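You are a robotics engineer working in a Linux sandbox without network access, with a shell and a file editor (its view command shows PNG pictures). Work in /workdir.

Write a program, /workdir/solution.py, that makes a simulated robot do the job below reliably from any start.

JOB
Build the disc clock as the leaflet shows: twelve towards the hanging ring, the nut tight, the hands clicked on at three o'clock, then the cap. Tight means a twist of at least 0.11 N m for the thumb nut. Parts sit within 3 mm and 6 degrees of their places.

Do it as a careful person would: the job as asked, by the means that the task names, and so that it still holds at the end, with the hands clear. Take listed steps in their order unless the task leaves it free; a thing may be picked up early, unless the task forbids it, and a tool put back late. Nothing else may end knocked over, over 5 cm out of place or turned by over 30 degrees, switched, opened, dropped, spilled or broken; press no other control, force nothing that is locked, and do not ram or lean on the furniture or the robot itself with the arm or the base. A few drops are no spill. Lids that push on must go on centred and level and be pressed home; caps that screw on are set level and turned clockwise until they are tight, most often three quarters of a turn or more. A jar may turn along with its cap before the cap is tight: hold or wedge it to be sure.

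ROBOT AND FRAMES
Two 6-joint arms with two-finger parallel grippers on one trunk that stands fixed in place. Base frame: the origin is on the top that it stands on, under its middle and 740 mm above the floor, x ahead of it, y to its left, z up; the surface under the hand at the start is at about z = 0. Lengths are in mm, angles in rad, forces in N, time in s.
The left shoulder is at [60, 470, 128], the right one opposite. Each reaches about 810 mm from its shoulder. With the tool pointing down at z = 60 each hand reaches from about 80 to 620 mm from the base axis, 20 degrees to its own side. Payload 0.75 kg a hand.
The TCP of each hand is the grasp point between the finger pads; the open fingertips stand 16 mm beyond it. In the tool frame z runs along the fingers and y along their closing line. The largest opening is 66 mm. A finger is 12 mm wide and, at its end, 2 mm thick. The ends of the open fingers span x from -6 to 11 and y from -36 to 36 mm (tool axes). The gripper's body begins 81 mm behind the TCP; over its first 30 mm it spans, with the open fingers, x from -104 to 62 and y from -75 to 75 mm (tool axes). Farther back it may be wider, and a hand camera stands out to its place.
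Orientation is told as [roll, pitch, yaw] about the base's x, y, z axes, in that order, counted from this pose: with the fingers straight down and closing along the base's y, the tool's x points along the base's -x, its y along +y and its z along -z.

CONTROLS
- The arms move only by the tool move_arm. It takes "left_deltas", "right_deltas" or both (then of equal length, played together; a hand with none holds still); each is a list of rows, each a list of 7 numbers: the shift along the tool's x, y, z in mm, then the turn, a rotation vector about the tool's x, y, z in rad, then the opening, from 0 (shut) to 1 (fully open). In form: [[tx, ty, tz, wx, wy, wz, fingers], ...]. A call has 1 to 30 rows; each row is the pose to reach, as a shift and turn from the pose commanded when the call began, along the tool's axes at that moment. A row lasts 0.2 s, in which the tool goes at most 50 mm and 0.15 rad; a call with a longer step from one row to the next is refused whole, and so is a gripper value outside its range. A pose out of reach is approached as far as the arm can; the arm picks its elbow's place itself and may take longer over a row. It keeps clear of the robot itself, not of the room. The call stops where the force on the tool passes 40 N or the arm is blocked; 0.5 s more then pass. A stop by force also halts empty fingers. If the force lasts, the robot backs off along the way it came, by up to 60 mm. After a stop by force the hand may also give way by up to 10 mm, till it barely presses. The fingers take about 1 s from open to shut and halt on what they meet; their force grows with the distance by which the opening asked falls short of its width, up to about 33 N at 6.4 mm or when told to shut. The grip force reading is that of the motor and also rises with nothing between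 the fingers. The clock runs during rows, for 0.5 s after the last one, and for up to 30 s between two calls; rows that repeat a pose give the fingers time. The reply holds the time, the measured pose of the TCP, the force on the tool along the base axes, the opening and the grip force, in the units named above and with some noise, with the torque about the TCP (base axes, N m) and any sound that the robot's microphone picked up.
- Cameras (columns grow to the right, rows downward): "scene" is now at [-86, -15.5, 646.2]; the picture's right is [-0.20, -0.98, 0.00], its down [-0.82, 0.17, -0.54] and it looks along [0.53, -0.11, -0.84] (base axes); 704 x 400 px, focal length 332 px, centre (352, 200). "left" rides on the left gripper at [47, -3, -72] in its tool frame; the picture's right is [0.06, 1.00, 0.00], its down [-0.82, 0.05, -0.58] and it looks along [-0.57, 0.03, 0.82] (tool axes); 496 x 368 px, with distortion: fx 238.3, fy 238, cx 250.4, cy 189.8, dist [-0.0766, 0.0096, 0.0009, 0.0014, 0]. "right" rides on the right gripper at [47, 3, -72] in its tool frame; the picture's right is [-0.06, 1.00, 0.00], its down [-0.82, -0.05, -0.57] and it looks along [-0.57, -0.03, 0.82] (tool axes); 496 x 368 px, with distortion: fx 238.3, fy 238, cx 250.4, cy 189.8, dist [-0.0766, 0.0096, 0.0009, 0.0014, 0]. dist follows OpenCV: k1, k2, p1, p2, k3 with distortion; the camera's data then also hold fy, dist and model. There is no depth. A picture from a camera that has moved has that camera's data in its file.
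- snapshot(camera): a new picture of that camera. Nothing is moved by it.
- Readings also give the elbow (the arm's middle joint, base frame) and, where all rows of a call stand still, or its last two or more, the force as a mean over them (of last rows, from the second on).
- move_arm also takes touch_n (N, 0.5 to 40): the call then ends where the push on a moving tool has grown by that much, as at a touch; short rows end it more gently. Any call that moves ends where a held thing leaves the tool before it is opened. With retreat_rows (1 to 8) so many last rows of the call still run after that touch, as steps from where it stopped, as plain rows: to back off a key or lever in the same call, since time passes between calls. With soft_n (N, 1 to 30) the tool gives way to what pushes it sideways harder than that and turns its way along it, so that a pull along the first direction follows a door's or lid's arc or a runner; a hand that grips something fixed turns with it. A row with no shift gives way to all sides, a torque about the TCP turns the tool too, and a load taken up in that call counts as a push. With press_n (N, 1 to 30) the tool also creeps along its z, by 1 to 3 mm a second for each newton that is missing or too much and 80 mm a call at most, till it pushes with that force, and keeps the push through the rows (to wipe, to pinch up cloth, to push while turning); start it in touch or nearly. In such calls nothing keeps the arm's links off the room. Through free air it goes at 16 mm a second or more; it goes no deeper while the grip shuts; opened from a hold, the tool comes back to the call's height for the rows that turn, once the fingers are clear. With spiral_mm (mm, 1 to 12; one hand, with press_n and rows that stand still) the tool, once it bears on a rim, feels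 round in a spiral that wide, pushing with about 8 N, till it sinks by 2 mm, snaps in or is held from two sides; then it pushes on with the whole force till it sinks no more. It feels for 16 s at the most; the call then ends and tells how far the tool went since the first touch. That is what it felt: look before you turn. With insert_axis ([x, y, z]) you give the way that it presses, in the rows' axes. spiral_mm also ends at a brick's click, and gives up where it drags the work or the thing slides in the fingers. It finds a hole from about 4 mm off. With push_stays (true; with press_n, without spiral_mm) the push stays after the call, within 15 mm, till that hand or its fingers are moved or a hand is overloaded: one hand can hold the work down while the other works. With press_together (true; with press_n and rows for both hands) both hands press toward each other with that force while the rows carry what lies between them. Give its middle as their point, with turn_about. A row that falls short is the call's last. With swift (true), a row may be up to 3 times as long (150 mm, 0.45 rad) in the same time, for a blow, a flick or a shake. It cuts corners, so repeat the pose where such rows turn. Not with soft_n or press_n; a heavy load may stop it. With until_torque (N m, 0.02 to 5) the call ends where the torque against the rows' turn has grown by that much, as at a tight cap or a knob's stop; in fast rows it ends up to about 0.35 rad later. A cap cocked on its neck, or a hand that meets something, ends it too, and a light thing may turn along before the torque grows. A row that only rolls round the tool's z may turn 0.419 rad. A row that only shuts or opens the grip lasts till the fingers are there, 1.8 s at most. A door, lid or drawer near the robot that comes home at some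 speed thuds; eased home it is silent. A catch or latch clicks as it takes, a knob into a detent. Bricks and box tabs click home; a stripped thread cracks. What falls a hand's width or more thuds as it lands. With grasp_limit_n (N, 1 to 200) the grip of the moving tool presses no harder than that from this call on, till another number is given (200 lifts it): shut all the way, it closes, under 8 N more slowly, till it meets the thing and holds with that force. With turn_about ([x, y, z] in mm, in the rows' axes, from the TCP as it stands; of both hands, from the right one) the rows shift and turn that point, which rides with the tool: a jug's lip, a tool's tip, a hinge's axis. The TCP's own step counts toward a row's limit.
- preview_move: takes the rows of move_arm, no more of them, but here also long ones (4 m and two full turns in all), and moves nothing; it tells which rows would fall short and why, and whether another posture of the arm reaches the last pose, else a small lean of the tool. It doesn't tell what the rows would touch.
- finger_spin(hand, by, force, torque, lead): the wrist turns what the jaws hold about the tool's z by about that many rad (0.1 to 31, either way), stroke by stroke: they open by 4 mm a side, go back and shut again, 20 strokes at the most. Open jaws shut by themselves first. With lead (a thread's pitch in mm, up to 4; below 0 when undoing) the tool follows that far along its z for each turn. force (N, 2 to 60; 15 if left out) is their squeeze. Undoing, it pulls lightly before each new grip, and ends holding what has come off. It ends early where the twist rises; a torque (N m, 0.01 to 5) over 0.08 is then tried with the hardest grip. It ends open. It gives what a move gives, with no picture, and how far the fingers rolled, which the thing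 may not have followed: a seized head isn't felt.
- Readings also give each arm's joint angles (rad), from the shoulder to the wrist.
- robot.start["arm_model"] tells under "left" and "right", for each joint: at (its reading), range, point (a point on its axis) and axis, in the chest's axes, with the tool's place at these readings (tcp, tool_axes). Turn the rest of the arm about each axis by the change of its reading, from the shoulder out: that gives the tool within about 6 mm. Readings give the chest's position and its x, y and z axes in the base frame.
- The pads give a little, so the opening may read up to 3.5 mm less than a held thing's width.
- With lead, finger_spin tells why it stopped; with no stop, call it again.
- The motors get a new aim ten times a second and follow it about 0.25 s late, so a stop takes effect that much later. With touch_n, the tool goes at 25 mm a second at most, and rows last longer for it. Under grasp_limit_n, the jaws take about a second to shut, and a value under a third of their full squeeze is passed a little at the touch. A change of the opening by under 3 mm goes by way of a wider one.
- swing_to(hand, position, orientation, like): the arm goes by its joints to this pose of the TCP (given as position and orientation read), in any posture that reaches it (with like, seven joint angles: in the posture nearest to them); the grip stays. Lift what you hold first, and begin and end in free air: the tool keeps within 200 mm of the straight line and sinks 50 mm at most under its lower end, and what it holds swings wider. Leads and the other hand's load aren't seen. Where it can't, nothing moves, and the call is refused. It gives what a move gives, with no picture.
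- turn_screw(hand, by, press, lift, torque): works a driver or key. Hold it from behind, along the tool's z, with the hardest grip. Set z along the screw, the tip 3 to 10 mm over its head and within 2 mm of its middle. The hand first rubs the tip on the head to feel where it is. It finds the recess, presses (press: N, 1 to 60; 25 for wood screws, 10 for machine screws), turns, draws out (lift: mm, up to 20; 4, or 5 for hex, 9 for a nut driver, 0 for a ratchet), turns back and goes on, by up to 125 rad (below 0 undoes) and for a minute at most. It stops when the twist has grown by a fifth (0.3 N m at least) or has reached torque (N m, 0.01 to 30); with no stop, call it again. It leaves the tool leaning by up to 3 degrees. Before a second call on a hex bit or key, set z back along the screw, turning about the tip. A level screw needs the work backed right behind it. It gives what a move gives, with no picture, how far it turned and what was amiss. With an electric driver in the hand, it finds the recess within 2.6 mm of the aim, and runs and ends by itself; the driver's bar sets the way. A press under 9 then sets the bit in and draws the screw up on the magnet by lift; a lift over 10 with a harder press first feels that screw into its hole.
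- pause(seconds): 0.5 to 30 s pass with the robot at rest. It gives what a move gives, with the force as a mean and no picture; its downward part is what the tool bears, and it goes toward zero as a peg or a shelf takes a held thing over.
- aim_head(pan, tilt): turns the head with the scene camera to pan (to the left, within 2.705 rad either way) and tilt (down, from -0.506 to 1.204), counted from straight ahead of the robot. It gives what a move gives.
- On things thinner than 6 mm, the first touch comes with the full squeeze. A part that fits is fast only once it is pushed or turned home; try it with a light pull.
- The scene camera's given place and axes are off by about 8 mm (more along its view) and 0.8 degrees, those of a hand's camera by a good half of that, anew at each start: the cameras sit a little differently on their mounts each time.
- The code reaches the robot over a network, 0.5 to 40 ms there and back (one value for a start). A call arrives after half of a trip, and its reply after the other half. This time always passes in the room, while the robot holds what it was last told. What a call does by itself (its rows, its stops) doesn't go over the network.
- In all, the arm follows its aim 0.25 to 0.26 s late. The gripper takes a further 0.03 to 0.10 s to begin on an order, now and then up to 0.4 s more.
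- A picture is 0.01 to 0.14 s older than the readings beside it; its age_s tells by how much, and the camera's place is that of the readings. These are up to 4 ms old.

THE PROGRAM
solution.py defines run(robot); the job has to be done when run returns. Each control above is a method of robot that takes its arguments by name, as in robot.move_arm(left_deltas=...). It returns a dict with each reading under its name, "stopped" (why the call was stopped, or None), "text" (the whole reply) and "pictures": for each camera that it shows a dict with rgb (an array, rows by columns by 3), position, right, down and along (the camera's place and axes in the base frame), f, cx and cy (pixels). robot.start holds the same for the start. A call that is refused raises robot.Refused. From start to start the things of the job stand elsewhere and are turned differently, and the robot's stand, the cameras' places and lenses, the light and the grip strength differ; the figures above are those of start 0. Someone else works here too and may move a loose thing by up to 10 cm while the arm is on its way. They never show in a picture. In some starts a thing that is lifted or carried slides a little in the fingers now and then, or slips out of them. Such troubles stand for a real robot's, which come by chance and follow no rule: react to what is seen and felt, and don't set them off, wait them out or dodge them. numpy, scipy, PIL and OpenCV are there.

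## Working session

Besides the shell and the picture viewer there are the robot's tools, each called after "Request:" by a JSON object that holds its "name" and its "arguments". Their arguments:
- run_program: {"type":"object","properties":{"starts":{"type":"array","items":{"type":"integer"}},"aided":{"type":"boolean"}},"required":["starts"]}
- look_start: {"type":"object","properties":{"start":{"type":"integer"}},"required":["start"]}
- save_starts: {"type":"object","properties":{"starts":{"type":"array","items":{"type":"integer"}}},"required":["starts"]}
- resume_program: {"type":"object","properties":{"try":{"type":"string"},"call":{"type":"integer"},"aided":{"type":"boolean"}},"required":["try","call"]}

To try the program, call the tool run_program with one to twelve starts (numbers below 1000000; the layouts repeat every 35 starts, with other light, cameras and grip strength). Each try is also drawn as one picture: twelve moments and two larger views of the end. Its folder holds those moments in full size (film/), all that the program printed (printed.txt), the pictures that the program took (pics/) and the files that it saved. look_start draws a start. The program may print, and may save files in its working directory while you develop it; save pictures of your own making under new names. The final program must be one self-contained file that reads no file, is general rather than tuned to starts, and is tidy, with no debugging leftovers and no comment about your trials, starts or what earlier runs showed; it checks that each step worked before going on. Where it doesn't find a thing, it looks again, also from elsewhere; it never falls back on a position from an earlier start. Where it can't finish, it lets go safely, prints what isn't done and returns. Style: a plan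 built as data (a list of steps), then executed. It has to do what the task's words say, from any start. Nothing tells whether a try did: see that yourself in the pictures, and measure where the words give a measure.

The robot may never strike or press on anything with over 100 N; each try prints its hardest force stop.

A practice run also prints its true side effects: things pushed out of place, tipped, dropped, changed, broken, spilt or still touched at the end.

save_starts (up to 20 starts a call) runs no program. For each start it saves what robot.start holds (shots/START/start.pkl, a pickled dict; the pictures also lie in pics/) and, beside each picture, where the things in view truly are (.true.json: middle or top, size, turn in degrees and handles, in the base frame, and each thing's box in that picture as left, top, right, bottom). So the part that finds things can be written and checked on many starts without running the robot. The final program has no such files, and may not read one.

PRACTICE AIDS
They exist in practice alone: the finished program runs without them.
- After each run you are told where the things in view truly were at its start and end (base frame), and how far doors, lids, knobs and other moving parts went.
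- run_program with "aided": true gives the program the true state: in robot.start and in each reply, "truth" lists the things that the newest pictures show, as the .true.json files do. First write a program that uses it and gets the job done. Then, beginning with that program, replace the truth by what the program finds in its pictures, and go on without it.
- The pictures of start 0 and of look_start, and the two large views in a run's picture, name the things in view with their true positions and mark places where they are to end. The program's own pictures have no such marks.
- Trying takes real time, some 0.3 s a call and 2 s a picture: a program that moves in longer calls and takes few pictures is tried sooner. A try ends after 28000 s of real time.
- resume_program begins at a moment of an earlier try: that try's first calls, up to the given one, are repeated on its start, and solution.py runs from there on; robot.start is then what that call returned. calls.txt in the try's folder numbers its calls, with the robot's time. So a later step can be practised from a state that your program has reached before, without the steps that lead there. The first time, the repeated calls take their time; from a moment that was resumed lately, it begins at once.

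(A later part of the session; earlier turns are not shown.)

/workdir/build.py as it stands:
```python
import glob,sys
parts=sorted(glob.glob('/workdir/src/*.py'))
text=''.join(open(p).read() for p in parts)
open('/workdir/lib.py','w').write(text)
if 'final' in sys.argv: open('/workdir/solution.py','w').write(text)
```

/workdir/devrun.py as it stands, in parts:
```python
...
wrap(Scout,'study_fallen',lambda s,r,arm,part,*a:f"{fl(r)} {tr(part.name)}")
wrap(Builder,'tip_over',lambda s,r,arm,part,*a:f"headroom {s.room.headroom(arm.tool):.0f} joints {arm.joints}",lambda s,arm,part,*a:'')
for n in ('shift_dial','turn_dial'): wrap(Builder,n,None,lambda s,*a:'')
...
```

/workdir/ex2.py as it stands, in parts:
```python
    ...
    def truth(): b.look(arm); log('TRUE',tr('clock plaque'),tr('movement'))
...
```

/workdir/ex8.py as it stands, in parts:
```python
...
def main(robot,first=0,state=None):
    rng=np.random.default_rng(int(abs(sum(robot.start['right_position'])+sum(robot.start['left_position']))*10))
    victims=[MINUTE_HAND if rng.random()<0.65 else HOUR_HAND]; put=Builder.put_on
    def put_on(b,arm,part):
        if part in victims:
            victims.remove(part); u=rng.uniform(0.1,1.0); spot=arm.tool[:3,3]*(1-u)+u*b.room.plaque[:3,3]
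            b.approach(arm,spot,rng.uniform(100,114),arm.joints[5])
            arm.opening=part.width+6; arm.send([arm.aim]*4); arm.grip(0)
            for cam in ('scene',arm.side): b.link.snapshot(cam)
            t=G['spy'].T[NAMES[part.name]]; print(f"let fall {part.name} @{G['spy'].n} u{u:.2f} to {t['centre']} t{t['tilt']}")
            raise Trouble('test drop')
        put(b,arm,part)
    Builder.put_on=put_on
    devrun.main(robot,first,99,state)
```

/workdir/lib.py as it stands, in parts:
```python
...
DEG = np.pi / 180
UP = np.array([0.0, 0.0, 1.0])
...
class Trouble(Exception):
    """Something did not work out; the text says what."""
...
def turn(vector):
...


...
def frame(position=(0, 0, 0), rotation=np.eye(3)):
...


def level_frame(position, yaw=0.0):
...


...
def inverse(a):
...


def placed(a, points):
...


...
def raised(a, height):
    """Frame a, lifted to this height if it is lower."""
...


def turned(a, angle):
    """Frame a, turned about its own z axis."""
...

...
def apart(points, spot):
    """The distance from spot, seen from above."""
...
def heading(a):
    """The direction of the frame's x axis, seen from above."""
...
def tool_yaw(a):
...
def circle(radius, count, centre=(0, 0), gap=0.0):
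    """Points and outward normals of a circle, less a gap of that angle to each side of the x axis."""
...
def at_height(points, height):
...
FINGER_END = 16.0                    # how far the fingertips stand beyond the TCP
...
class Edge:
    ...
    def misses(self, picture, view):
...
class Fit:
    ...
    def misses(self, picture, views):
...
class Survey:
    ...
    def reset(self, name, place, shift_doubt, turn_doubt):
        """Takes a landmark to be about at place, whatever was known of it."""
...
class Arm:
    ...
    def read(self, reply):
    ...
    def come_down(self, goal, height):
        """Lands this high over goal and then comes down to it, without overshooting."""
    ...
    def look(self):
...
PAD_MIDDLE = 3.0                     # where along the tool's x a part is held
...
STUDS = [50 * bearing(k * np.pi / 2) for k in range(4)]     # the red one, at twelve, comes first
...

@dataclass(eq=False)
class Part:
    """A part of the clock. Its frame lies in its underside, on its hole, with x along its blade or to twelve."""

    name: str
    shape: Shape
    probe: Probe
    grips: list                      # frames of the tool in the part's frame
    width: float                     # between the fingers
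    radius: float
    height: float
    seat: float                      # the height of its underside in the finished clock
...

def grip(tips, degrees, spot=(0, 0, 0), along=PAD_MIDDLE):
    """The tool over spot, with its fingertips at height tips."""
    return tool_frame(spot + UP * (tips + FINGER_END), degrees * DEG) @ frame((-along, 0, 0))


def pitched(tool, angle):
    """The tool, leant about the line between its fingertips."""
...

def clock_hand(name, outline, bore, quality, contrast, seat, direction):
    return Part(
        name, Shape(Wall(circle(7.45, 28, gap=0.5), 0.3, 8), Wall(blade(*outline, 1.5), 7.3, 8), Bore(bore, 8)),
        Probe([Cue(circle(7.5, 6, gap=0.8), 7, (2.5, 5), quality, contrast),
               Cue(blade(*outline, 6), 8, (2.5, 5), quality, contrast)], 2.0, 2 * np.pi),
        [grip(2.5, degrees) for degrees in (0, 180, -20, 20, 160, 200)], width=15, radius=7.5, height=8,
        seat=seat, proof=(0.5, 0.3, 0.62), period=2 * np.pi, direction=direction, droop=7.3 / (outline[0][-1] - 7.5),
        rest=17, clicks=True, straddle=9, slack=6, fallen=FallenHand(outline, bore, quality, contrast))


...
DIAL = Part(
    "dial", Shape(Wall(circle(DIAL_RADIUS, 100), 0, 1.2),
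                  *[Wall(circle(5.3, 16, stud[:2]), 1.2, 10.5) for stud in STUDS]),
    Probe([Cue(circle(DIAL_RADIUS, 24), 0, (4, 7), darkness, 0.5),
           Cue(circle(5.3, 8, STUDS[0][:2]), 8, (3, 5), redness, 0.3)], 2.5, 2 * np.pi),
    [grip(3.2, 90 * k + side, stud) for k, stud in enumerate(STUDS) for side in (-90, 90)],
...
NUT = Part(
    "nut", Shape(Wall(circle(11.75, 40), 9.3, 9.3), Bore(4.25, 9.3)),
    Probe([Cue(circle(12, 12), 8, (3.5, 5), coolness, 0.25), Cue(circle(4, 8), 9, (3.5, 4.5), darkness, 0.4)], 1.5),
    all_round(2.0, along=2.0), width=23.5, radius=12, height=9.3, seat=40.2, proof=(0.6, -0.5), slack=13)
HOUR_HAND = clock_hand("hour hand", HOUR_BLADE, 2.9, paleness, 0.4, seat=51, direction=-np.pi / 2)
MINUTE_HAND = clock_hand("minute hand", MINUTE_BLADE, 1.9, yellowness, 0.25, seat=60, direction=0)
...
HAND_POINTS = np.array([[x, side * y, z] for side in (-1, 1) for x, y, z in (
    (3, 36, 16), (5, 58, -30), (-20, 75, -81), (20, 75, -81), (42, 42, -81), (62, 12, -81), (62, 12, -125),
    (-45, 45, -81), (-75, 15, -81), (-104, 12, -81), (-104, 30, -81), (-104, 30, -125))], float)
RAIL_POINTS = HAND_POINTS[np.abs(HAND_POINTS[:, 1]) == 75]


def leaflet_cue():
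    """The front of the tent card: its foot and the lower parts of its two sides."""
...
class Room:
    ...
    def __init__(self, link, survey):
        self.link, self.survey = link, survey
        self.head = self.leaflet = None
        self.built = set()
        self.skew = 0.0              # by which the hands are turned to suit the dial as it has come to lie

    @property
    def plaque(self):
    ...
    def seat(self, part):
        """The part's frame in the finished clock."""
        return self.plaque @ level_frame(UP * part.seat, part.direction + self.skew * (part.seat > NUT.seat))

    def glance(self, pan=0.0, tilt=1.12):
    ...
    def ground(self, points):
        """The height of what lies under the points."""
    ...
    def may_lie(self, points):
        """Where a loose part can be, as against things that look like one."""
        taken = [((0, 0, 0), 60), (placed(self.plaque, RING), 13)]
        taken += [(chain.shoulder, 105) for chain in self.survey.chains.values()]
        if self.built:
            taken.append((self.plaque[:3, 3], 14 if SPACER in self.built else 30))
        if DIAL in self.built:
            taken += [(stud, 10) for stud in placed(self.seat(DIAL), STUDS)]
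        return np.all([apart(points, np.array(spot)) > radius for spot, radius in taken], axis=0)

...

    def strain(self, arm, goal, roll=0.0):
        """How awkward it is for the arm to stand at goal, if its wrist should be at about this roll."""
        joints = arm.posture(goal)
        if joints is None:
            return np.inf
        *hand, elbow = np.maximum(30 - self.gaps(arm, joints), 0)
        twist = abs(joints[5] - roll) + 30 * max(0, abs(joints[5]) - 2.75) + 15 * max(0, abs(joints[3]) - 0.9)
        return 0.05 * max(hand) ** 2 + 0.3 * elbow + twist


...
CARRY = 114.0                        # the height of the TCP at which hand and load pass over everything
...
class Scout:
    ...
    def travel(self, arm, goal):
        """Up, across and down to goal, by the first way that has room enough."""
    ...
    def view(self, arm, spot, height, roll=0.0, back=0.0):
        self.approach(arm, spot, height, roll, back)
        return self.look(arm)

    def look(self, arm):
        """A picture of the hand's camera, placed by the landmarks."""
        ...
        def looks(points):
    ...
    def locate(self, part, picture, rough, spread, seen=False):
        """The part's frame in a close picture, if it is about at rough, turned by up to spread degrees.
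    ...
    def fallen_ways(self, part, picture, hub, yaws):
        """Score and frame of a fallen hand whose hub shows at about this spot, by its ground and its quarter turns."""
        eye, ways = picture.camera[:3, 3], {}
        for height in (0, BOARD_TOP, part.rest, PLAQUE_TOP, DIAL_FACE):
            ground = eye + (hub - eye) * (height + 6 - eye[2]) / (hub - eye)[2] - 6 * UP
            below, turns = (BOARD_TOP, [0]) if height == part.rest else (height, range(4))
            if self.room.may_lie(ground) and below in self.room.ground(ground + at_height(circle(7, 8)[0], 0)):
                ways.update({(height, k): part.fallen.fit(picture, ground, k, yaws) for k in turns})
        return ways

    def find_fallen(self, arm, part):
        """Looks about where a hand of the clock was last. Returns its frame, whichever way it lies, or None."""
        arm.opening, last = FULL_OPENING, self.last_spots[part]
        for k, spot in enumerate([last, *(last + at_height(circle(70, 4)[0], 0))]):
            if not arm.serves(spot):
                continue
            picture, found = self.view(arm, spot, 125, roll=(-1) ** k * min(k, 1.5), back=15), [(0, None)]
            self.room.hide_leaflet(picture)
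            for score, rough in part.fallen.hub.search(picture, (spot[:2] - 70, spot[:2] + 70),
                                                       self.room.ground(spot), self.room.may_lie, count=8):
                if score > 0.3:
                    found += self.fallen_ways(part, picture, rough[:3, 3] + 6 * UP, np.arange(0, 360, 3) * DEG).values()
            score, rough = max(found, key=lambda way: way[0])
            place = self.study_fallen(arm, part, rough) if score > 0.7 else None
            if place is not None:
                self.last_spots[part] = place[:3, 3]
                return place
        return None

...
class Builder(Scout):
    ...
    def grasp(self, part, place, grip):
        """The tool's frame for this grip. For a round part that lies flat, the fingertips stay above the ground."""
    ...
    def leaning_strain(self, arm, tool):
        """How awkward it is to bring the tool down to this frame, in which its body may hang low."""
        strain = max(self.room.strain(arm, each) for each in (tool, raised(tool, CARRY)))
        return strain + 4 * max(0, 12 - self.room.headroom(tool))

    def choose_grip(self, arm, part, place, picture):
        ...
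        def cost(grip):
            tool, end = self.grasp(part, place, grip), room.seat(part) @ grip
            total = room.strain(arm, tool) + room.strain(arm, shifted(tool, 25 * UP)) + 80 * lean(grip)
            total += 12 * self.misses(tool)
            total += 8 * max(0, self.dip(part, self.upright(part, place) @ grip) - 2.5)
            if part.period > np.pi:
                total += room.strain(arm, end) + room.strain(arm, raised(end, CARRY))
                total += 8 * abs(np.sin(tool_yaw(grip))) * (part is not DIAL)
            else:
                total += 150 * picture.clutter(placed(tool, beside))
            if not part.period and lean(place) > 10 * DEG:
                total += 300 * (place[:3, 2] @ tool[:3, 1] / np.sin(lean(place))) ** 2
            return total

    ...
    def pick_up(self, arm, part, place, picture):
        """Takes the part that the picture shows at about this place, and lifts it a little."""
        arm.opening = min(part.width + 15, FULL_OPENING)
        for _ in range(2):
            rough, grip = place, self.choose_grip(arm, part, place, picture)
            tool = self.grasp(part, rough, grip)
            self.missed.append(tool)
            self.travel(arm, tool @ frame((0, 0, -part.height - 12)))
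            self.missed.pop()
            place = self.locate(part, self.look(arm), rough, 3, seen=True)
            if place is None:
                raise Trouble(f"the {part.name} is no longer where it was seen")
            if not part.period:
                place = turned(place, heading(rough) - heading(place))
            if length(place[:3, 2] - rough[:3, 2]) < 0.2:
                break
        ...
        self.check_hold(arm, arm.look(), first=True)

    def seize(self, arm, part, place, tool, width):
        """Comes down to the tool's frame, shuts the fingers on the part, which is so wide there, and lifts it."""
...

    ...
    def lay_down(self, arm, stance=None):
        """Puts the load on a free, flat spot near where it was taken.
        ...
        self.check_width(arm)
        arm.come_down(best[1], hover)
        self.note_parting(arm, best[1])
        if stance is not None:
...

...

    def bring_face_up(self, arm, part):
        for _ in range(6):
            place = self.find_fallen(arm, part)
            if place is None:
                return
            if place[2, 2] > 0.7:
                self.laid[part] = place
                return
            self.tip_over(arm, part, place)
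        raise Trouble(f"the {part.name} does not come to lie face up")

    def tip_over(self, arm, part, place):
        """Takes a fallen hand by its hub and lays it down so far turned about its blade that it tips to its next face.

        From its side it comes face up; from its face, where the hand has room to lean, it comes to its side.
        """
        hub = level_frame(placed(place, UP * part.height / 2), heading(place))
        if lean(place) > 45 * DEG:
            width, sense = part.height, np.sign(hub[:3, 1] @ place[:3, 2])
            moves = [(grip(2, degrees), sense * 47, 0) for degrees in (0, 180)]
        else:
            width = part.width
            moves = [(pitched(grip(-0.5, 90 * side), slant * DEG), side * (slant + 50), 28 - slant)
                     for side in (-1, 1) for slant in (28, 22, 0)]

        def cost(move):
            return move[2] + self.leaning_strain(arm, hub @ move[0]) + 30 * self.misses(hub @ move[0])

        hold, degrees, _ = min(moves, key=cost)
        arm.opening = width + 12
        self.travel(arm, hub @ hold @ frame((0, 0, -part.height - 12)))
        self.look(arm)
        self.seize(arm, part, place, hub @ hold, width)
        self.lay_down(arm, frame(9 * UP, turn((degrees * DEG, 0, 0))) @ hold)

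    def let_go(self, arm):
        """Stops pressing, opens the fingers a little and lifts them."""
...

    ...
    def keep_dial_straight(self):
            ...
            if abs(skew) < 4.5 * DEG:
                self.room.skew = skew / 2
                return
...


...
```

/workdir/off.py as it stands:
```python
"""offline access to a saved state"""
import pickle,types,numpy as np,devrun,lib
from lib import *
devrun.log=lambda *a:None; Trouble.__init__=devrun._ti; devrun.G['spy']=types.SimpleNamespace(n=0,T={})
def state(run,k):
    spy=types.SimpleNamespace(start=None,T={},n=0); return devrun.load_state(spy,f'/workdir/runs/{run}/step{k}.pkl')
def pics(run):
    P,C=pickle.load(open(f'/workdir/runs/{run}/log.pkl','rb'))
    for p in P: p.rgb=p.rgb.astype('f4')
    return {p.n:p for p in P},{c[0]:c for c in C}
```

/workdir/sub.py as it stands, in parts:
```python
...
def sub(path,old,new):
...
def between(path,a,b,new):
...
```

```bash
cd /workdir && awk '/test drop/{f=1} f' runs/047_start173/log.txt | grep -E 'fallen_ways|study_fallen' | cut -c1-190 | head -24; python3 pv.py 047_start173:424,426,428 1.4 - 1 3; sed -n 225,384p src/b_picture.py
```

```text
 424 fallen_ways #424 [173.4  -6.1  41.8] y3 t170 38/2:1.00 38/0:0.92 38/1:0.67 38/3:0.64
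 424 fallen_ways #424 [217.3   5.5  24. ] y-164 t166 20/2:0.59 38/0:0.58 38/2:0.58 20/1:0.57
 424 fallen_ways #424 [189.1 -10.4  42.1] y18 t13 38/0:0.57 38/2:0.55 38/1:0.53 38/3:0.49
 424 fallen_ways #424 [236.4  49.4  28.6] y-90 t89 20/3:0.48 20/0:0.45 38/3:0.44 38/0:0.44
 424 fallen_ways #424 [128.8  80.3  24.7] y44 t12 20/0:0.43 38/0:0.40 20/3:0.39 38/3:0.36
 424 fallen_ways #424 [179.4  60.3  41.9] y16 t179 38/2:0.44 38/0:0.40 38/1:0.39 38/3:0.36
 424 fallen_ways #424 [141.4   2.6  42.3] y-13 t3 38/0:0.40 38/2:0.38 38/3:0.34 38/1:0.25
 424 fallen_ways #424 [232.4  78.9  23.6] y-89 t25 20/0:0.51 38/0:0.44 20/1:0.44 20/3:0.40
 426  fallen_ways #426 [173.1  -6.1  42.1] y3 t171 38/2:0.99 38/0:0.94 38/1:0.74 38/3:0.66
 428  fallen_ways #428  
 428 study_fallen None <[225.4  -2.9  38. ] y-175 t180>
 430 fallen_ways #430 [172.7  -6.6  42.3] y6 t179 38/2:0.93 38/0:0.92 38/1:0.65 38/3:0.58
 430 fallen_ways #430 [201.2  -7.7  42. ] y173 t175 38/2:0.50 38/0:0.46 38/3:0.40 38/1:0.38
 430 fallen_ways #430 [233.3  41.7  42.1] y-162 t20 38/0:0.36 38/2:0.35 38/1:0.30 38/3:0.29
 430 fallen_ways #430 [200.1  -7.9  42.1] y173 t172 38/2:0.50 38/0:0.49 38/1:0.45 38/3:0.39
 430 fallen_ways #430 [139.6  82.8  27.5] y-68 t89 20/3:0.45 0/0:0.44 20/1:0.44 0/1:0.42
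 430 fallen_ways #430 [218.6  74.4  24. ] y-113 t10 20/0:0.39 20/3:0.38 38/0:0.37 38/1:0.36
 430 fallen_ways #430 [166.2  97.1  24.8] y-72 t7 20/0:0.41 20/2:0.40 38/3:0.40 38/2:0.40
 430 fallen_ways #430 [230.9  42.   42. ] y-166 t0 38/0:0.37 38/2:0.35 38/1:0.29 38/3:0.27
 432  fallen_ways #432  
 432 study_fallen None <[225.4  -2.9  38. ] y-175 t180>
 434 fallen_ways #434 [173.4  -7.2  41.4] y6 t8 38/0:0.86 38/2:0.86 20/2:0.83 20/0:0.83
 434 fallen_ways #434 [125.5  23.2  45. ] y-76 t89 38/3:0.39 38/1:0.38 38/2:0.34 38/0:0.34
 434 fallen_ways #434 [137.7   7.2  42.4] y-93 t2 38/0:0.45 20/1:0.44 38/2:0.42 20/3:0.42
            self.hits[name] += int((np.abs(edge.misses(picture, now[name])) < 0.9).sum())
            self.expected[name] += edge.expected
        closeness = (1 / (1 + (self.misses(picture, now) / 0.5) ** 2)).sum() / max(sum(self.expected.values()), 25)
        self.merit = closeness - 0.01 * min(self.surprise, 15)

    def misses(self, picture, views):
        return np.concatenate([edge.misses(picture, views[name]) for name, edge in self.edges])

    def share(self, name):
        """The part of a thing's visible outline that was found in place."""
        return self.hits[name] / max(self.expected[name], 1)


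class Wall:
    """An upright wall round a shape.

    From above, its edge is seen at height near where it faces the camera, else at height far.
    None leaves that side out.
    """

    def __init__(self, shape, near, far, quality=None, contrast=0.2, noise=0.6):
        (self.points, self.normals), (self.near, self.far) = shape, np.array([near, far], float)
        self.manner = quality, contrast, noise

    def edge(self, view):
        eye = inverse(view)[:3, 3]
        facing = ((eye[:2] - self.points) * self.normals).sum(1) > 0
        use = np.r_[facing != (eye[2] < self.near), facing != (eye[2] > self.far)]
        points = np.r_[at_height(self.points, self.near), at_height(self.points, self.far)]
        use &= np.isfinite(points[:, 2])
        return Edge(points[use], np.tile(at_height(self.normals, 0), (2, 1))[use], *self.manner)


class Bore:
    """The mouth of a hole, at whichever end faces the camera."""

    def __init__(self, radius, height):
        points, normals = circle(radius, int(8 + 4 * radius))
        self.shape, self.height = (points, -normals), height

    def edge(self, view):
        rise = unit(inverse(view)[:3, 3])[2]
        mouth = None if abs(rise) < 0.4 else self.height * (rise > 0)
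        return Wall(self.shape, mouth, mouth).edge(view)


class Post:
    """The two flanks of an upright cylinder."""

    def __init__(self, radius, foot, top):
        self.radius, self.heights = radius, np.arange(foot, top, 1.0)

    def edge(self, view):
        flank = np.cross(UP, unit(inverse(view)[:3, 3] * [1, 1, 0]))
        normals = np.repeat([flank, -flank], len(self.heights), axis=0)
        points = self.radius * normals + np.tile(self.heights, 2)[:, None] * UP
        return Edge(points, normals, None, 0.2, 0.6, tangents=np.tile(UP, (len(points), 1)))


class Shape:
    """What a thing looks like from close by: walls and posts in its own frame."""

    def __init__(self, *features):
        self.features = features

    def outline(self, view):
        return [feature.edge(view) for feature in self.features]

    def match(self, picture, eye, guesses, reach, maps):
        """Slides the outline of each guess over the picture's maps, by up to reach pixels across and down.

        Yields the best sum, the number of points in it and the frame, which is given like eye, that of the camera.
        """
        margin, room = max(reach), inverse(eye)
        maps = np.pad(maps * picture.clear, ((0, 0), (margin, margin), (margin, margin)))
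        for guess in guesses:
            total, count = np.zeros((2 * reach[1] + 1, 2 * reach[0] + 1)), 0
            for edge in self.outline(room @ guess):
                _, pixels, across = edge.project(picture, room @ guess)
                ways = np.rint(np.arctan2(across[:, 1], across[:, 0]) / (15 * DEG)).astype(int) % len(maps)
                for way, (column, row) in zip(ways, np.rint(pixels).astype(int) + margin - reach):
                    total += maps[way, row:row + total.shape[0], column:column + total.shape[1]]
                count += len(pixels)
            row, column = np.unravel_index(total.argmax(), total.shape)
            spots = picture.pixels(placed(room, guess[:3, 3] + np.eye(3, k=-1)))
            shift = np.linalg.lstsq((spots[1:] - spots[0]).T, np.subtract([column, row], reach), rcond=1e-3)[0]
            yield total.max(), count, shifted(guess, np.r_[shift, 0])

    def fit(self, picture, eye, guesses, reach, doubt, tries=1, reaches=(4, 2, 2)):
        """Fits the thing's frame from the best matching guesses, with so much doubt in its shift and turn."""
        matches = sorted(self.match(picture, eye, guesses, reach, picture.edge_maps), key=lambda match: -match[0])
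        fits = [self.refine(picture, eye, guess, doubt, reaches) for *_, guess in matches[:tries]]
        return max(fits, key=lambda fit: fit.quality - 0.003 * fit.surprise)

    def refine(self, picture, eye, guess, doubt, reaches):
        room = inverse(eye)
        fit = Fit(picture, lambda x: {"thing": room @ nudged(guess, x)}, lambda name, view: self.outline(view),
                  np.zeros(6), np.diag(np.square(doubt)), reaches)
        fit.frame, fit.quality = nudged(guess, fit.x), fit.hits["thing"] / max(fit.expected["thing"], 25)
        return fit


class Cue:
    """Pairs of spots to both sides of a shape's outline; inside, quality is higher by contrast or more."""

    def __init__(self, shape, heights, gaps, quality, contrast):
        points, normals = shape
        self.sides = [at_height(points + gap * normals, heights) for gap in (-gaps[0], gaps[1])]
        self.quality, self.contrast = quality, contrast

    def sample(self, picture, points):
        pixels = picture.project(points)
        return np.where(picture.shows(pixels), self.quality(picture.colours(pixels)), np.nan)

    def votes(self, inside, outside):
        return np.nan_to_num(np.clip((inside - outside) / self.contrast, -1, 1))


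class Probe:
    """Finds a thing roughly by its colours, on a grid of cell mm. It looks the same when turned by period."""

    def __init__(self, cues, cell, period=0.0):
        self.cues, self.cell = cues, cell
        self.extent = max(np.linalg.norm(side[:, :2], axis=1).max() for cue in cues for side in cue.sides)
        self.yaws = np.linspace(0, period, int(period * self.extent / (2 * cell)) + 1, endpoint=False)

    def scores(self, picture, place):
        """For each cue, from -1 to 1: how well the thing shows at place."""
        return [cue.votes(*(cue.sample(picture, placed(place, side)) for side in cue.sides)).mean()
                for cue in self.cues]

    def score(self, picture, place):
        return float(np.mean(self.scores(picture, place)))

    def search(self, picture, area, height, allowed=None, yaws=None, count=1):
        """The best scores and places at this height; area gives the lowest and the highest x and y."""
        pad = int(self.extent / self.cell) + 2
        rows, columns = (np.subtract(area[1], area[0]) / self.cell).astype(int) + 1
        grid = np.stack(np.meshgrid(area[0][0] + self.cell * np.arange(-pad, rows + pad),
                                    area[0][1] + self.cell * np.arange(-pad, columns + pad),
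                                    [height], indexing="ij"), -1)[:, :, 0]
        views = {(cue, z): cue.sample(picture, grid + z * UP) for cue in self.cues for z in set(cue.sides[0][:, 2])}
        best, best_yaw = np.full((rows, columns), -1.0), np.zeros((rows, columns))
        for yaw in self.yaws if yaws is None else yaws:
            total = 0
            for cue in self.cues:
                cells = [pad + np.rint(side @ turn(UP * yaw)[:2].T / self.cell).astype(int) for side in cue.sides]
                total += np.mean([cue.votes(*(views[cue, z][i:i + rows, j:j + columns] for i, j in pair))
                                  for z, *pair in zip(cue.sides[0][:, 2], *cells)], axis=0) / len(self.cues)
            total = cv2.blur(total, (3, 3))
            best_yaw[total > best] = yaw
            best = np.maximum(best, total)
        grid, found = grid[pad:-pad, pad:-pad], []
        if allowed:
            best[~allowed(grid)] = -1
        for _ in range(count):
            cell = np.unravel_index(best.argmax(), best.shape)
            found.append((float(best[cell]), level_frame(grid[cell], best_yaw[cell])))
            best[np.linalg.norm(grid - grid[cell], axis=-1) < self.extent] = -1
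        return found
```

View /workdir/tmp/a.png

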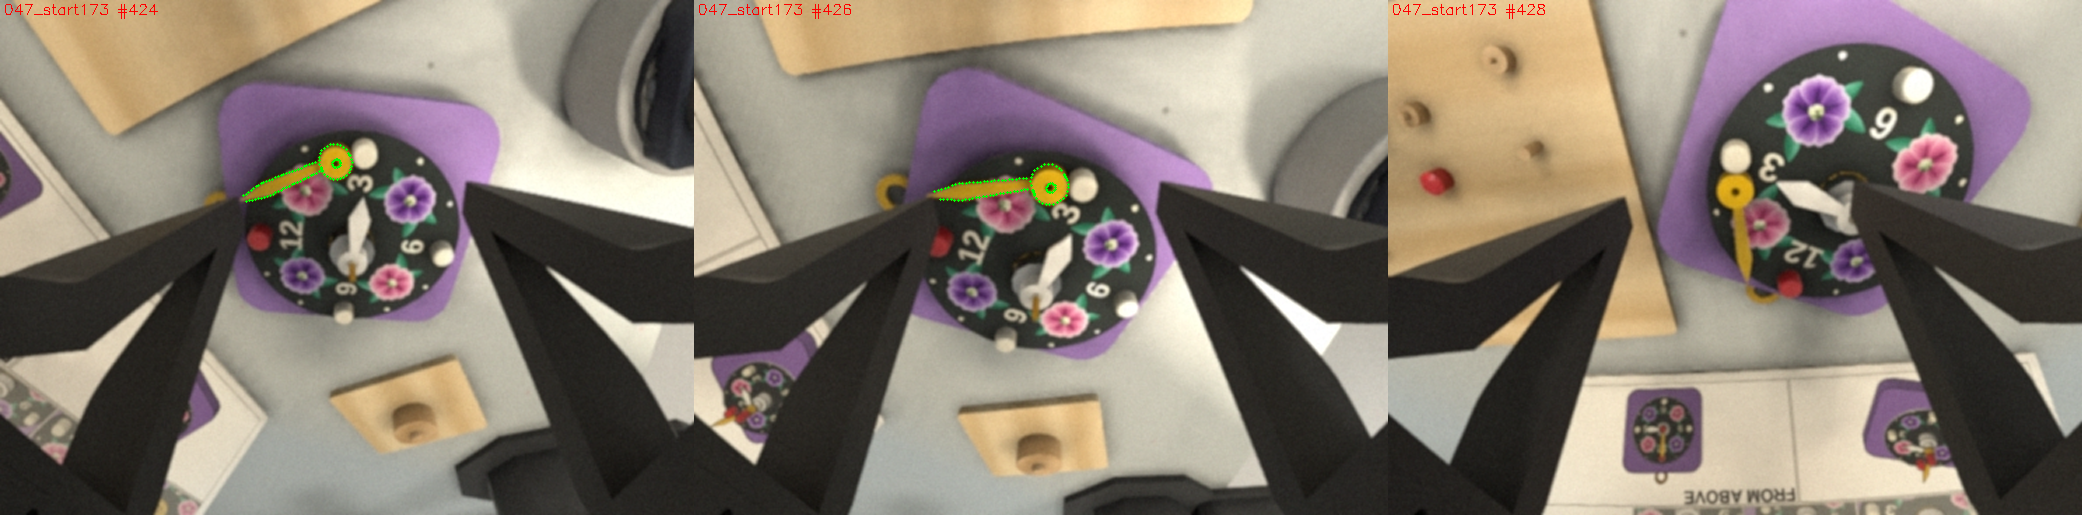

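```bash
cd /workdir && rm -rf tmp/src_047 && cp -r src tmp/src_047 && cat > /tmp/p1.py <<'E'
from sub import *
# room
sub(R,'''RAIL_POINTS = HAND_POINTS[np.abs(HAND_POINTS[:, 1]) == 75]
''','''RAIL_POINTS = HAND_POINTS[np.abs(HAND_POINTS[:, 1]) == 75]
FINGER_POINTS = np.array([[PAD_MIDDLE + x * (5 + 0.25 * rise), side * y, FINGER_END - rise] for side in (-1, 1)
                          for rise in (0, 6, 12, 18, 26) for x in (-1, -0.4, 0.4, 1) for y in (0.1, 2 + 0.45 * rise)])
''')
sub(R,'''        self.skew = 0.0              # by which the hands are turned to suit the dial as it has come to lie
''','''        self.skew = 0.0              # by which the dial has come to lie turned; the hands follow it half way
''')
sub(R,'''        return self.plaque @ level_frame(UP * part.seat, part.direction + self.skew * (part.seat > NUT.seat))
''','''        return self.plaque @ level_frame(UP * part.seat, part.direction + self.skew / 2 * (part.seat > NUT.seat))

    def posts(self):
        """Spot, radius and top of what stands on the dial."""
        posts = {DIAL: [(stud, 5.3) for stud in placed(turned(self.seat(DIAL), self.skew), STUDS)],
                 NUT: [(self.plaque[:3, 3], NUT.radius)],
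                 HOUR_HAND: [(spot, 5) for spot in placed(self.seat(HOUR_HAND), np.outer(range(8, 33, 4), [1, 0, 0]))]}
        return [(*post, part.seat + part.height) for part in self.built for post in posts.get(part, [])]
''')
sub(R,'''            taken += [(stud, 10) for stud in placed(self.seat(DIAL), STUDS)]
''','''            taken += [(stud, 10) for stud in placed(turned(self.seat(DIAL), self.skew), STUDS)]
''')
sub(R,'''    def strain(self, arm, goal, roll=0.0):''','''    def crowding(self, tool, opening):
        """How deep the fingers, opened so wide, would reach into the ground or into what stands on the dial."""
        points = placed(tool, FINGER_POINTS + np.sign(FINGER_POINTS) * [0, opening / 2, 0])
        depths = [np.minimum(top - points[:, 2], radius - apart(points, spot)) for spot, radius, top in self.posts()]
        return max(0, np.max(depths + [self.ground(points) - points[:, 2]]))

    def strain(self, arm, goal, roll=0.0):''')
sub(H,"self.room.skew = skew / 2","self.room.skew = skew")
# scout
sub(S,'''            if self.room.may_lie(ground) and below in self.room.ground(ground + at_height(circle(7, 8)[0], 0)):
''','''            if below in self.room.ground(ground + at_height(circle(7, 8)[0], 0)):
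''')
sub(S,'''            picture, found = self.view(arm, spot, 125, roll=(-1) ** k * min(k, 1.5), back=15), [(0, None)]
''','''            picture, found = self.view(arm, spot, 125, roll=(-1) ** k * min(k, 1.5), back=15), []
''')
sub(S,'''            score, rough = max(found, key=lambda way: way[0])
''','''            found = [way for way in found if self.room.may_lie(placed(way[1], UP * part.height / 2))]
            score, rough = max(found, key=lambda way: way[0], default=(0, None))
''')
# builder
sub(H,'''        strain = max(self.room.strain(arm, each) for each in (tool, raised(tool, CARRY)))
''','''        strain = max(self.room.strain(arm, each) for each in (tool, raised(tool @ frame(-25 * UP), CARRY + 15)))
''')
sub(H,'''            total += 12 * self.misses(tool)
''','''            total += 12 * self.misses(tool) + (15 * room.crowding(tool, arm.opening) if part.fallen else 0)
''')
sub(H,'''        arm.come_down(best[1], hover)
        self.note_parting''','''        self.look(arm)
        arm.come_down(best[1], hover)
        self.note_parting''')
between(H,'    def bring_face_up(self, arm, part):','    def let_go(self, arm):','''    def bring_face_up(self, arm, part):
        """Moves a fallen hand of the clock till it lies face up, with room for the fingers beside its hub."""
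        for _ in range(6):
            place = self.find_fallen(arm, part)
            if place is None:
                return
            crowding = min(self.room.crowding(self.grasp(part, place, each), part.width + 15) for each in part.grips)
            if place[2, 2] > 0.7 and crowding < 0.5:
                self.laid[part] = place
                return
            self.move_fallen(arm, part, place)
        raise Trouble(f"the {part.name} does not come to lie face up")

    def move_fallen(self, arm, part, place):
        """Takes a fallen hand to a free spot. If the grip allows, it is laid down so that it tips to its next face."""
        hub = level_frame(placed(place, UP * part.height / 2), heading(place))

        def crowding(move):
            return self.room.crowding(hub @ move.hold, move.width + 9)

        def cost(move):
            tool = hub @ move.hold
            return move.penalty + 30 * (crowding(move) + self.misses(tool)) + self.leaning_strain(arm, tool)

        move = min(fallen_moves(part, inverse(hub) @ place), key=cost)
        if crowding(move) > 2:
            raise Trouble(f"the {part.name} lies where the fingers have no room")
        arm.opening = move.width + 9
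        self.hover(arm, part, hub @ move.hold)
        self.seize(arm, part, place, hub @ move.hold, move.width)
        self.lay_down(arm, frame(9 * UP, turn((move.roll * DEG, 0, 0))) @ move.hold if move.roll else None)

''')
sub(H,'''            tool = self.grasp(part, rough, grip)
            self.missed.append(tool)
            self.travel(arm, tool @ frame((0, 0, -part.height - 12)))
            self.missed.pop()
            place = self.locate(part, self.look(arm), rough, 3, seen=True)
''','''            place = self.locate(part, self.hover(arm, part, self.grasp(part, rough, grip)), rough, 3, seen=True)
''')
sub(H,'''    def seize(self, arm, part, place, tool, width):''','''    def hover(self, arm, part, tool):
        """Goes to a little short of the tool's frame and looks. If there is no way there, that counts as a miss."""
        self.missed.append(tool)
        self.travel(arm, tool @ frame((0, 0, -part.height - 12)))
        self.missed.pop()
        return self.look(arm)

    def seize(self, arm, part, place, tool, width):''')
sub(E,'''def clock_hand(name,''','''def fallen_moves(part, lying):
    """How a fallen hand can be moved, whose frame is given in a level one in the middle of its hub.

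    From its side it is tipped face up, and from its face to its side. Failing that, it is only carried.
    """
    _, sideways, upwards = lying[:3, 2]
    if abs(upwards) < 0.7:
        holds = [(np.zeros(3), 2, part.height, 0), (np.array([20, 3.6 * sideways, 0]), -2, 0.7, 10)]
        return [Move(grip(tips, degrees, spot), width, 47 * np.sign(sideways), penalty)
                for spot, tips, width, penalty in holds for degrees in (0, 180)]
    moves = [Move(grip(-1.5, degrees), part.width, 0, 40) for degrees in range(0, 360, 15)
             if upwards < 0 or abs(np.sin(degrees * DEG)) < 0.6]
    if upwards > 0:
        return moves + [Move(grip(-3.4, degrees, np.array([22, 0, 0])), 8, 0, 50) for degrees in (0, 180)]
    return moves + [Move(pitched(grip(-0.5, 90 * side), slant * DEG), part.width, side * (slant + 50), 28 - slant)
                    for side in (-1, 1) for slant in (28, 22, 0)]


def clock_hand(name,''')
sub(E,'''def grip(tips, degrees,''','''@dataclass
class Move:
    """A way to take a fallen hand and to lay it down again."""

    hold: np.ndarray                 # the tool's frame
    width: float                     # between the fingers
    roll: float                      # in degrees about the blade, before it is let go
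    penalty: float


def grip(tips, degrees,''')
E
python3 /tmp/p1.py && cat sub.py && sed -i "s/wrap(Builder,'tip_over'/wrap(Builder,'move_fallen'/" devrun.py && python3 build.py && awk 'length>120' src/*.py; grep -n "def move_fallen" -A3 lib.py | head; grep -n "def let_go" lib.py
```

```text
D='src/d_arm.py'; H='src/h_builder.py'; E='src/e_parts.py'; I='src/i_plan.py'; R='src/f_room.py'; S='src/g_scout.py'; B='src/b_picture.py'; C='src/c_survey.py'; A='src/a_geometry.py'
def sub(path,old,new):
    s=open(path).read(); assert s.count(old)==1,(path,old[:60],s.count(old)); open(path,'w').write(s.replace(old,new))
def between(path,a,b,new):
    s=open(path).read(); i=s.index(a); j=s.index(b,i) if b else len(s); open(path,'w').write(s[:i]+new+s[j:])
1802:    def move_fallen(self, arm, part, place):
1803-        """Takes a fallen hand to a free spot. If the grip allows, it is laid down so that it tips to its next face."""
1804-        hub = level_frame(placed(place, UP * part.height / 2), heading(place))
1805-
1821:    def let_go(self, arm):
```

```bash
cd /workdir && cat > /tmp/p2.py <<'E'
from sub import *
sub(R,"np.outer(range(8, 33, 4), [1, 0, 0])","np.outer(range(0, 33, 4), [1, 0, 0])")
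sub(E,"(np.array([20, 3.6 * sideways, 0]), -2, 0.7, 10)]","(np.array([20, 3.6 * sideways, 0]), -4, 0.7, 10)]")
sub(E,'''        return moves + [Move(grip(-3.4, degrees, np.array([22, 0, 0])), 8, 0, 50) for degrees in (0, 180)]
''','''        tips = 0.7 - part.height / 2 - part.radius * abs(lying[2, 0])
        return moves + [Move(grip(tips, degrees, np.array([22, 0, 0])), 8, 0, 50) for degrees in (0, 180)]
''')
E
python3 /tmp/p2.py && python3 build.py && cat > tt6.py <<'E'
from off import *
import time
np.set_printoptions(precision=2)
for s,n in ((172,410),(153,417),(161,465),(165,455),(143,443),(173,426)):
    run=f'047_start{s}'; P,C=pics(run); b=state(run,15); b.room.skew*=2; arm=b.arms['right']; part=MINUTE_HAND
    p=P[n]; b.survey.reset('plaque',p.plaque,1,1); b.survey.reset('board',p.board,1,1)
    place=p.fits[-1][1]; t=p.truth['minute hand']; print('==',s,devrun.fl(place),'tilt',t['tilt'],'skew',round(b.room.skew/DEG,1),'direct',min(b.room.crowding(b.grasp(part,place,e),30) for e in part.grips).__round__(1))
    hub=level_frame(placed(place,UP*4),heading(place))
    ms=fallen_moves(part,inverse(hub)@place)
    print(' ',[(round(tool_yaw(m.hold)/DEG),m.penalty,round(b.room.crowding(hub@m.hold,m.width+9),1),round(b.leaning_strain(arm,hub@m.hold),1)) for m in ms if b.room.crowding(hub@m.hold,m.width+9)<3 or m.penalty<30])
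E
python3 tt6.py 2>&1 | sed 's/np.float64//g'
```

```text
== 172 [164.37 -14.65  42.39] y4 t7 tilt 180 skew -0.3 direct 1.1
  [(0, 40, (2.6), (1.2)), (150, 40, (1.4), (1.8)), (165, 40, (2.6), (1.7)), (180, 40, (2.6), (2.2)), (-30, 40, (1.4), (1.7)), (-15, 40, (2.6), (1.4)), (0, 50, (0.0), (1.1)), (180, 50, (0.0), (2.0))]
== 153 [147.   -73.1    3.69] y3 t8 tilt 7 skew -0.2 direct 17.9
  []
== 161 [175.98  22.14  42.97] y-25 t7 tilt 8 skew 0.3 direct 2.3
  [(0, 40, (1.8), (1.8)), (15, 40, (2.0), (1.5)), (30, 40, (0.1), (1.3)), (150, 40, (2.0), (0.8)), (165, 40, (1.5), (1.1)), (180, 40, (1.8), (1.3)), (-165, 40, (2.0), (1.6)), (-150, 40, (0.1), (1.9)), (-30, 40, (2.0), (2.3)), (-15, 40, (1.5), (2.1)), (0, 50, (1.4), (1.8)), (180, 50, (1.4), (1.4))]
== 165 [153.73  -5.82  42.65] y-45 t10 tilt 14 skew 0.0 direct 0
  [(150, 40, 0, (0.5)), (165, 40, (1.1), (0.8)), (-30, 40, 0, (2.6)), (-15, 40, (1.1), (2.4)), (0, 50, (0.2), (2.1)), (180, 50, (0.2), (1.1))]
== 143 [212.68 -13.51  41.81] y10 t177 tilt 180 skew -0.3 direct 0
  [(15, 40, (1.1), (0.8)), (30, 40, 0, (0.5)), (45, 40, 0, (0.3)), (60, 40, 0, (0.0)), (75, 40, 0, (0.3)), (90, 40, 0, (0.5)), (105, 40, (1.0), (0.8)), (-165, 40, (1.1), (2.3)), (-150, 40, 0, (2.6)), (-135, 40, 0, (6.5)), (-120, 40, 0, inf), (-105, 40, 0, (6.9)), (-90, 40, 0, (2.6)), (-75, 40, (1.0), (2.4)), (-90, 0, 0, (2.3)), (-90, 6, 0, (2.4)), (-90, 28, 0, (2.6)), (90, 0, 0, inf), (90, 6, 0, (0.5)), (90, 28, 0, (0.5))]
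== 173 [173.07  -6.14  42.14] y3 t171 tilt 180 skew -0.8 direct 21.7
  [(0, 40, (2.9), (1.3)), (15, 40, (2.2), (1.1)), (45, 40, (2.2), (0.6)), (60, 40, (3.0), (0.3)), (105, 40, (3.0), (0.5)), (120, 40, (1.7), (0.7)), (135, 40, 0, (1.0)), (150, 40, (0.4), (1.3)), (180, 40, (2.9), (1.8)), (-165, 40, (2.2), (2.0)), (-135, 40, (2.2), (2.6)), (-120, 40, (3.0), (5.3)), (-75, 40, (3.0), (2.7)), (-60, 40, (1.7), (2.4)), (-45, 40, 0, (2.1)), (-30, 40, (0.4), (1.9)), (-90, 0, (3.8), (2.7)), (-90, 6, (3.7), (3.4)), (-90, 28, (3.7), (8.1)), (90, 0, (3.8), inf), (90, 6, (3.7), (0.2)), (90, 28, (3.7), (0.2))]
```

```bash
cd /workdir && python3 - <<'E'
s=open('ex8.py').read()
s=s.replace("victims=[MINUTE_HAND if rng.random()<0.65 else HOUR_HAND]","victims=[[MINUTE_HAND],[HOUR_HAND],[HOUR_HAND,MINUTE_HAND]][rng.choice(3,p=[.45,.2,.35])]").replace("rng.uniform(0.1,1.0)","rng.uniform(0.3,1.0)")
open('ex8.py','w').write(s)
E
cat solution.py; python3 -c "import ex8" && python3 -m pyflakes lib.py 2>&1 | head
```

```text
import sys; sys.path.insert(0,'/workdir')
import ex8
def run(robot): ex8.main(robot)
python3.13: No module named pyflakes
```

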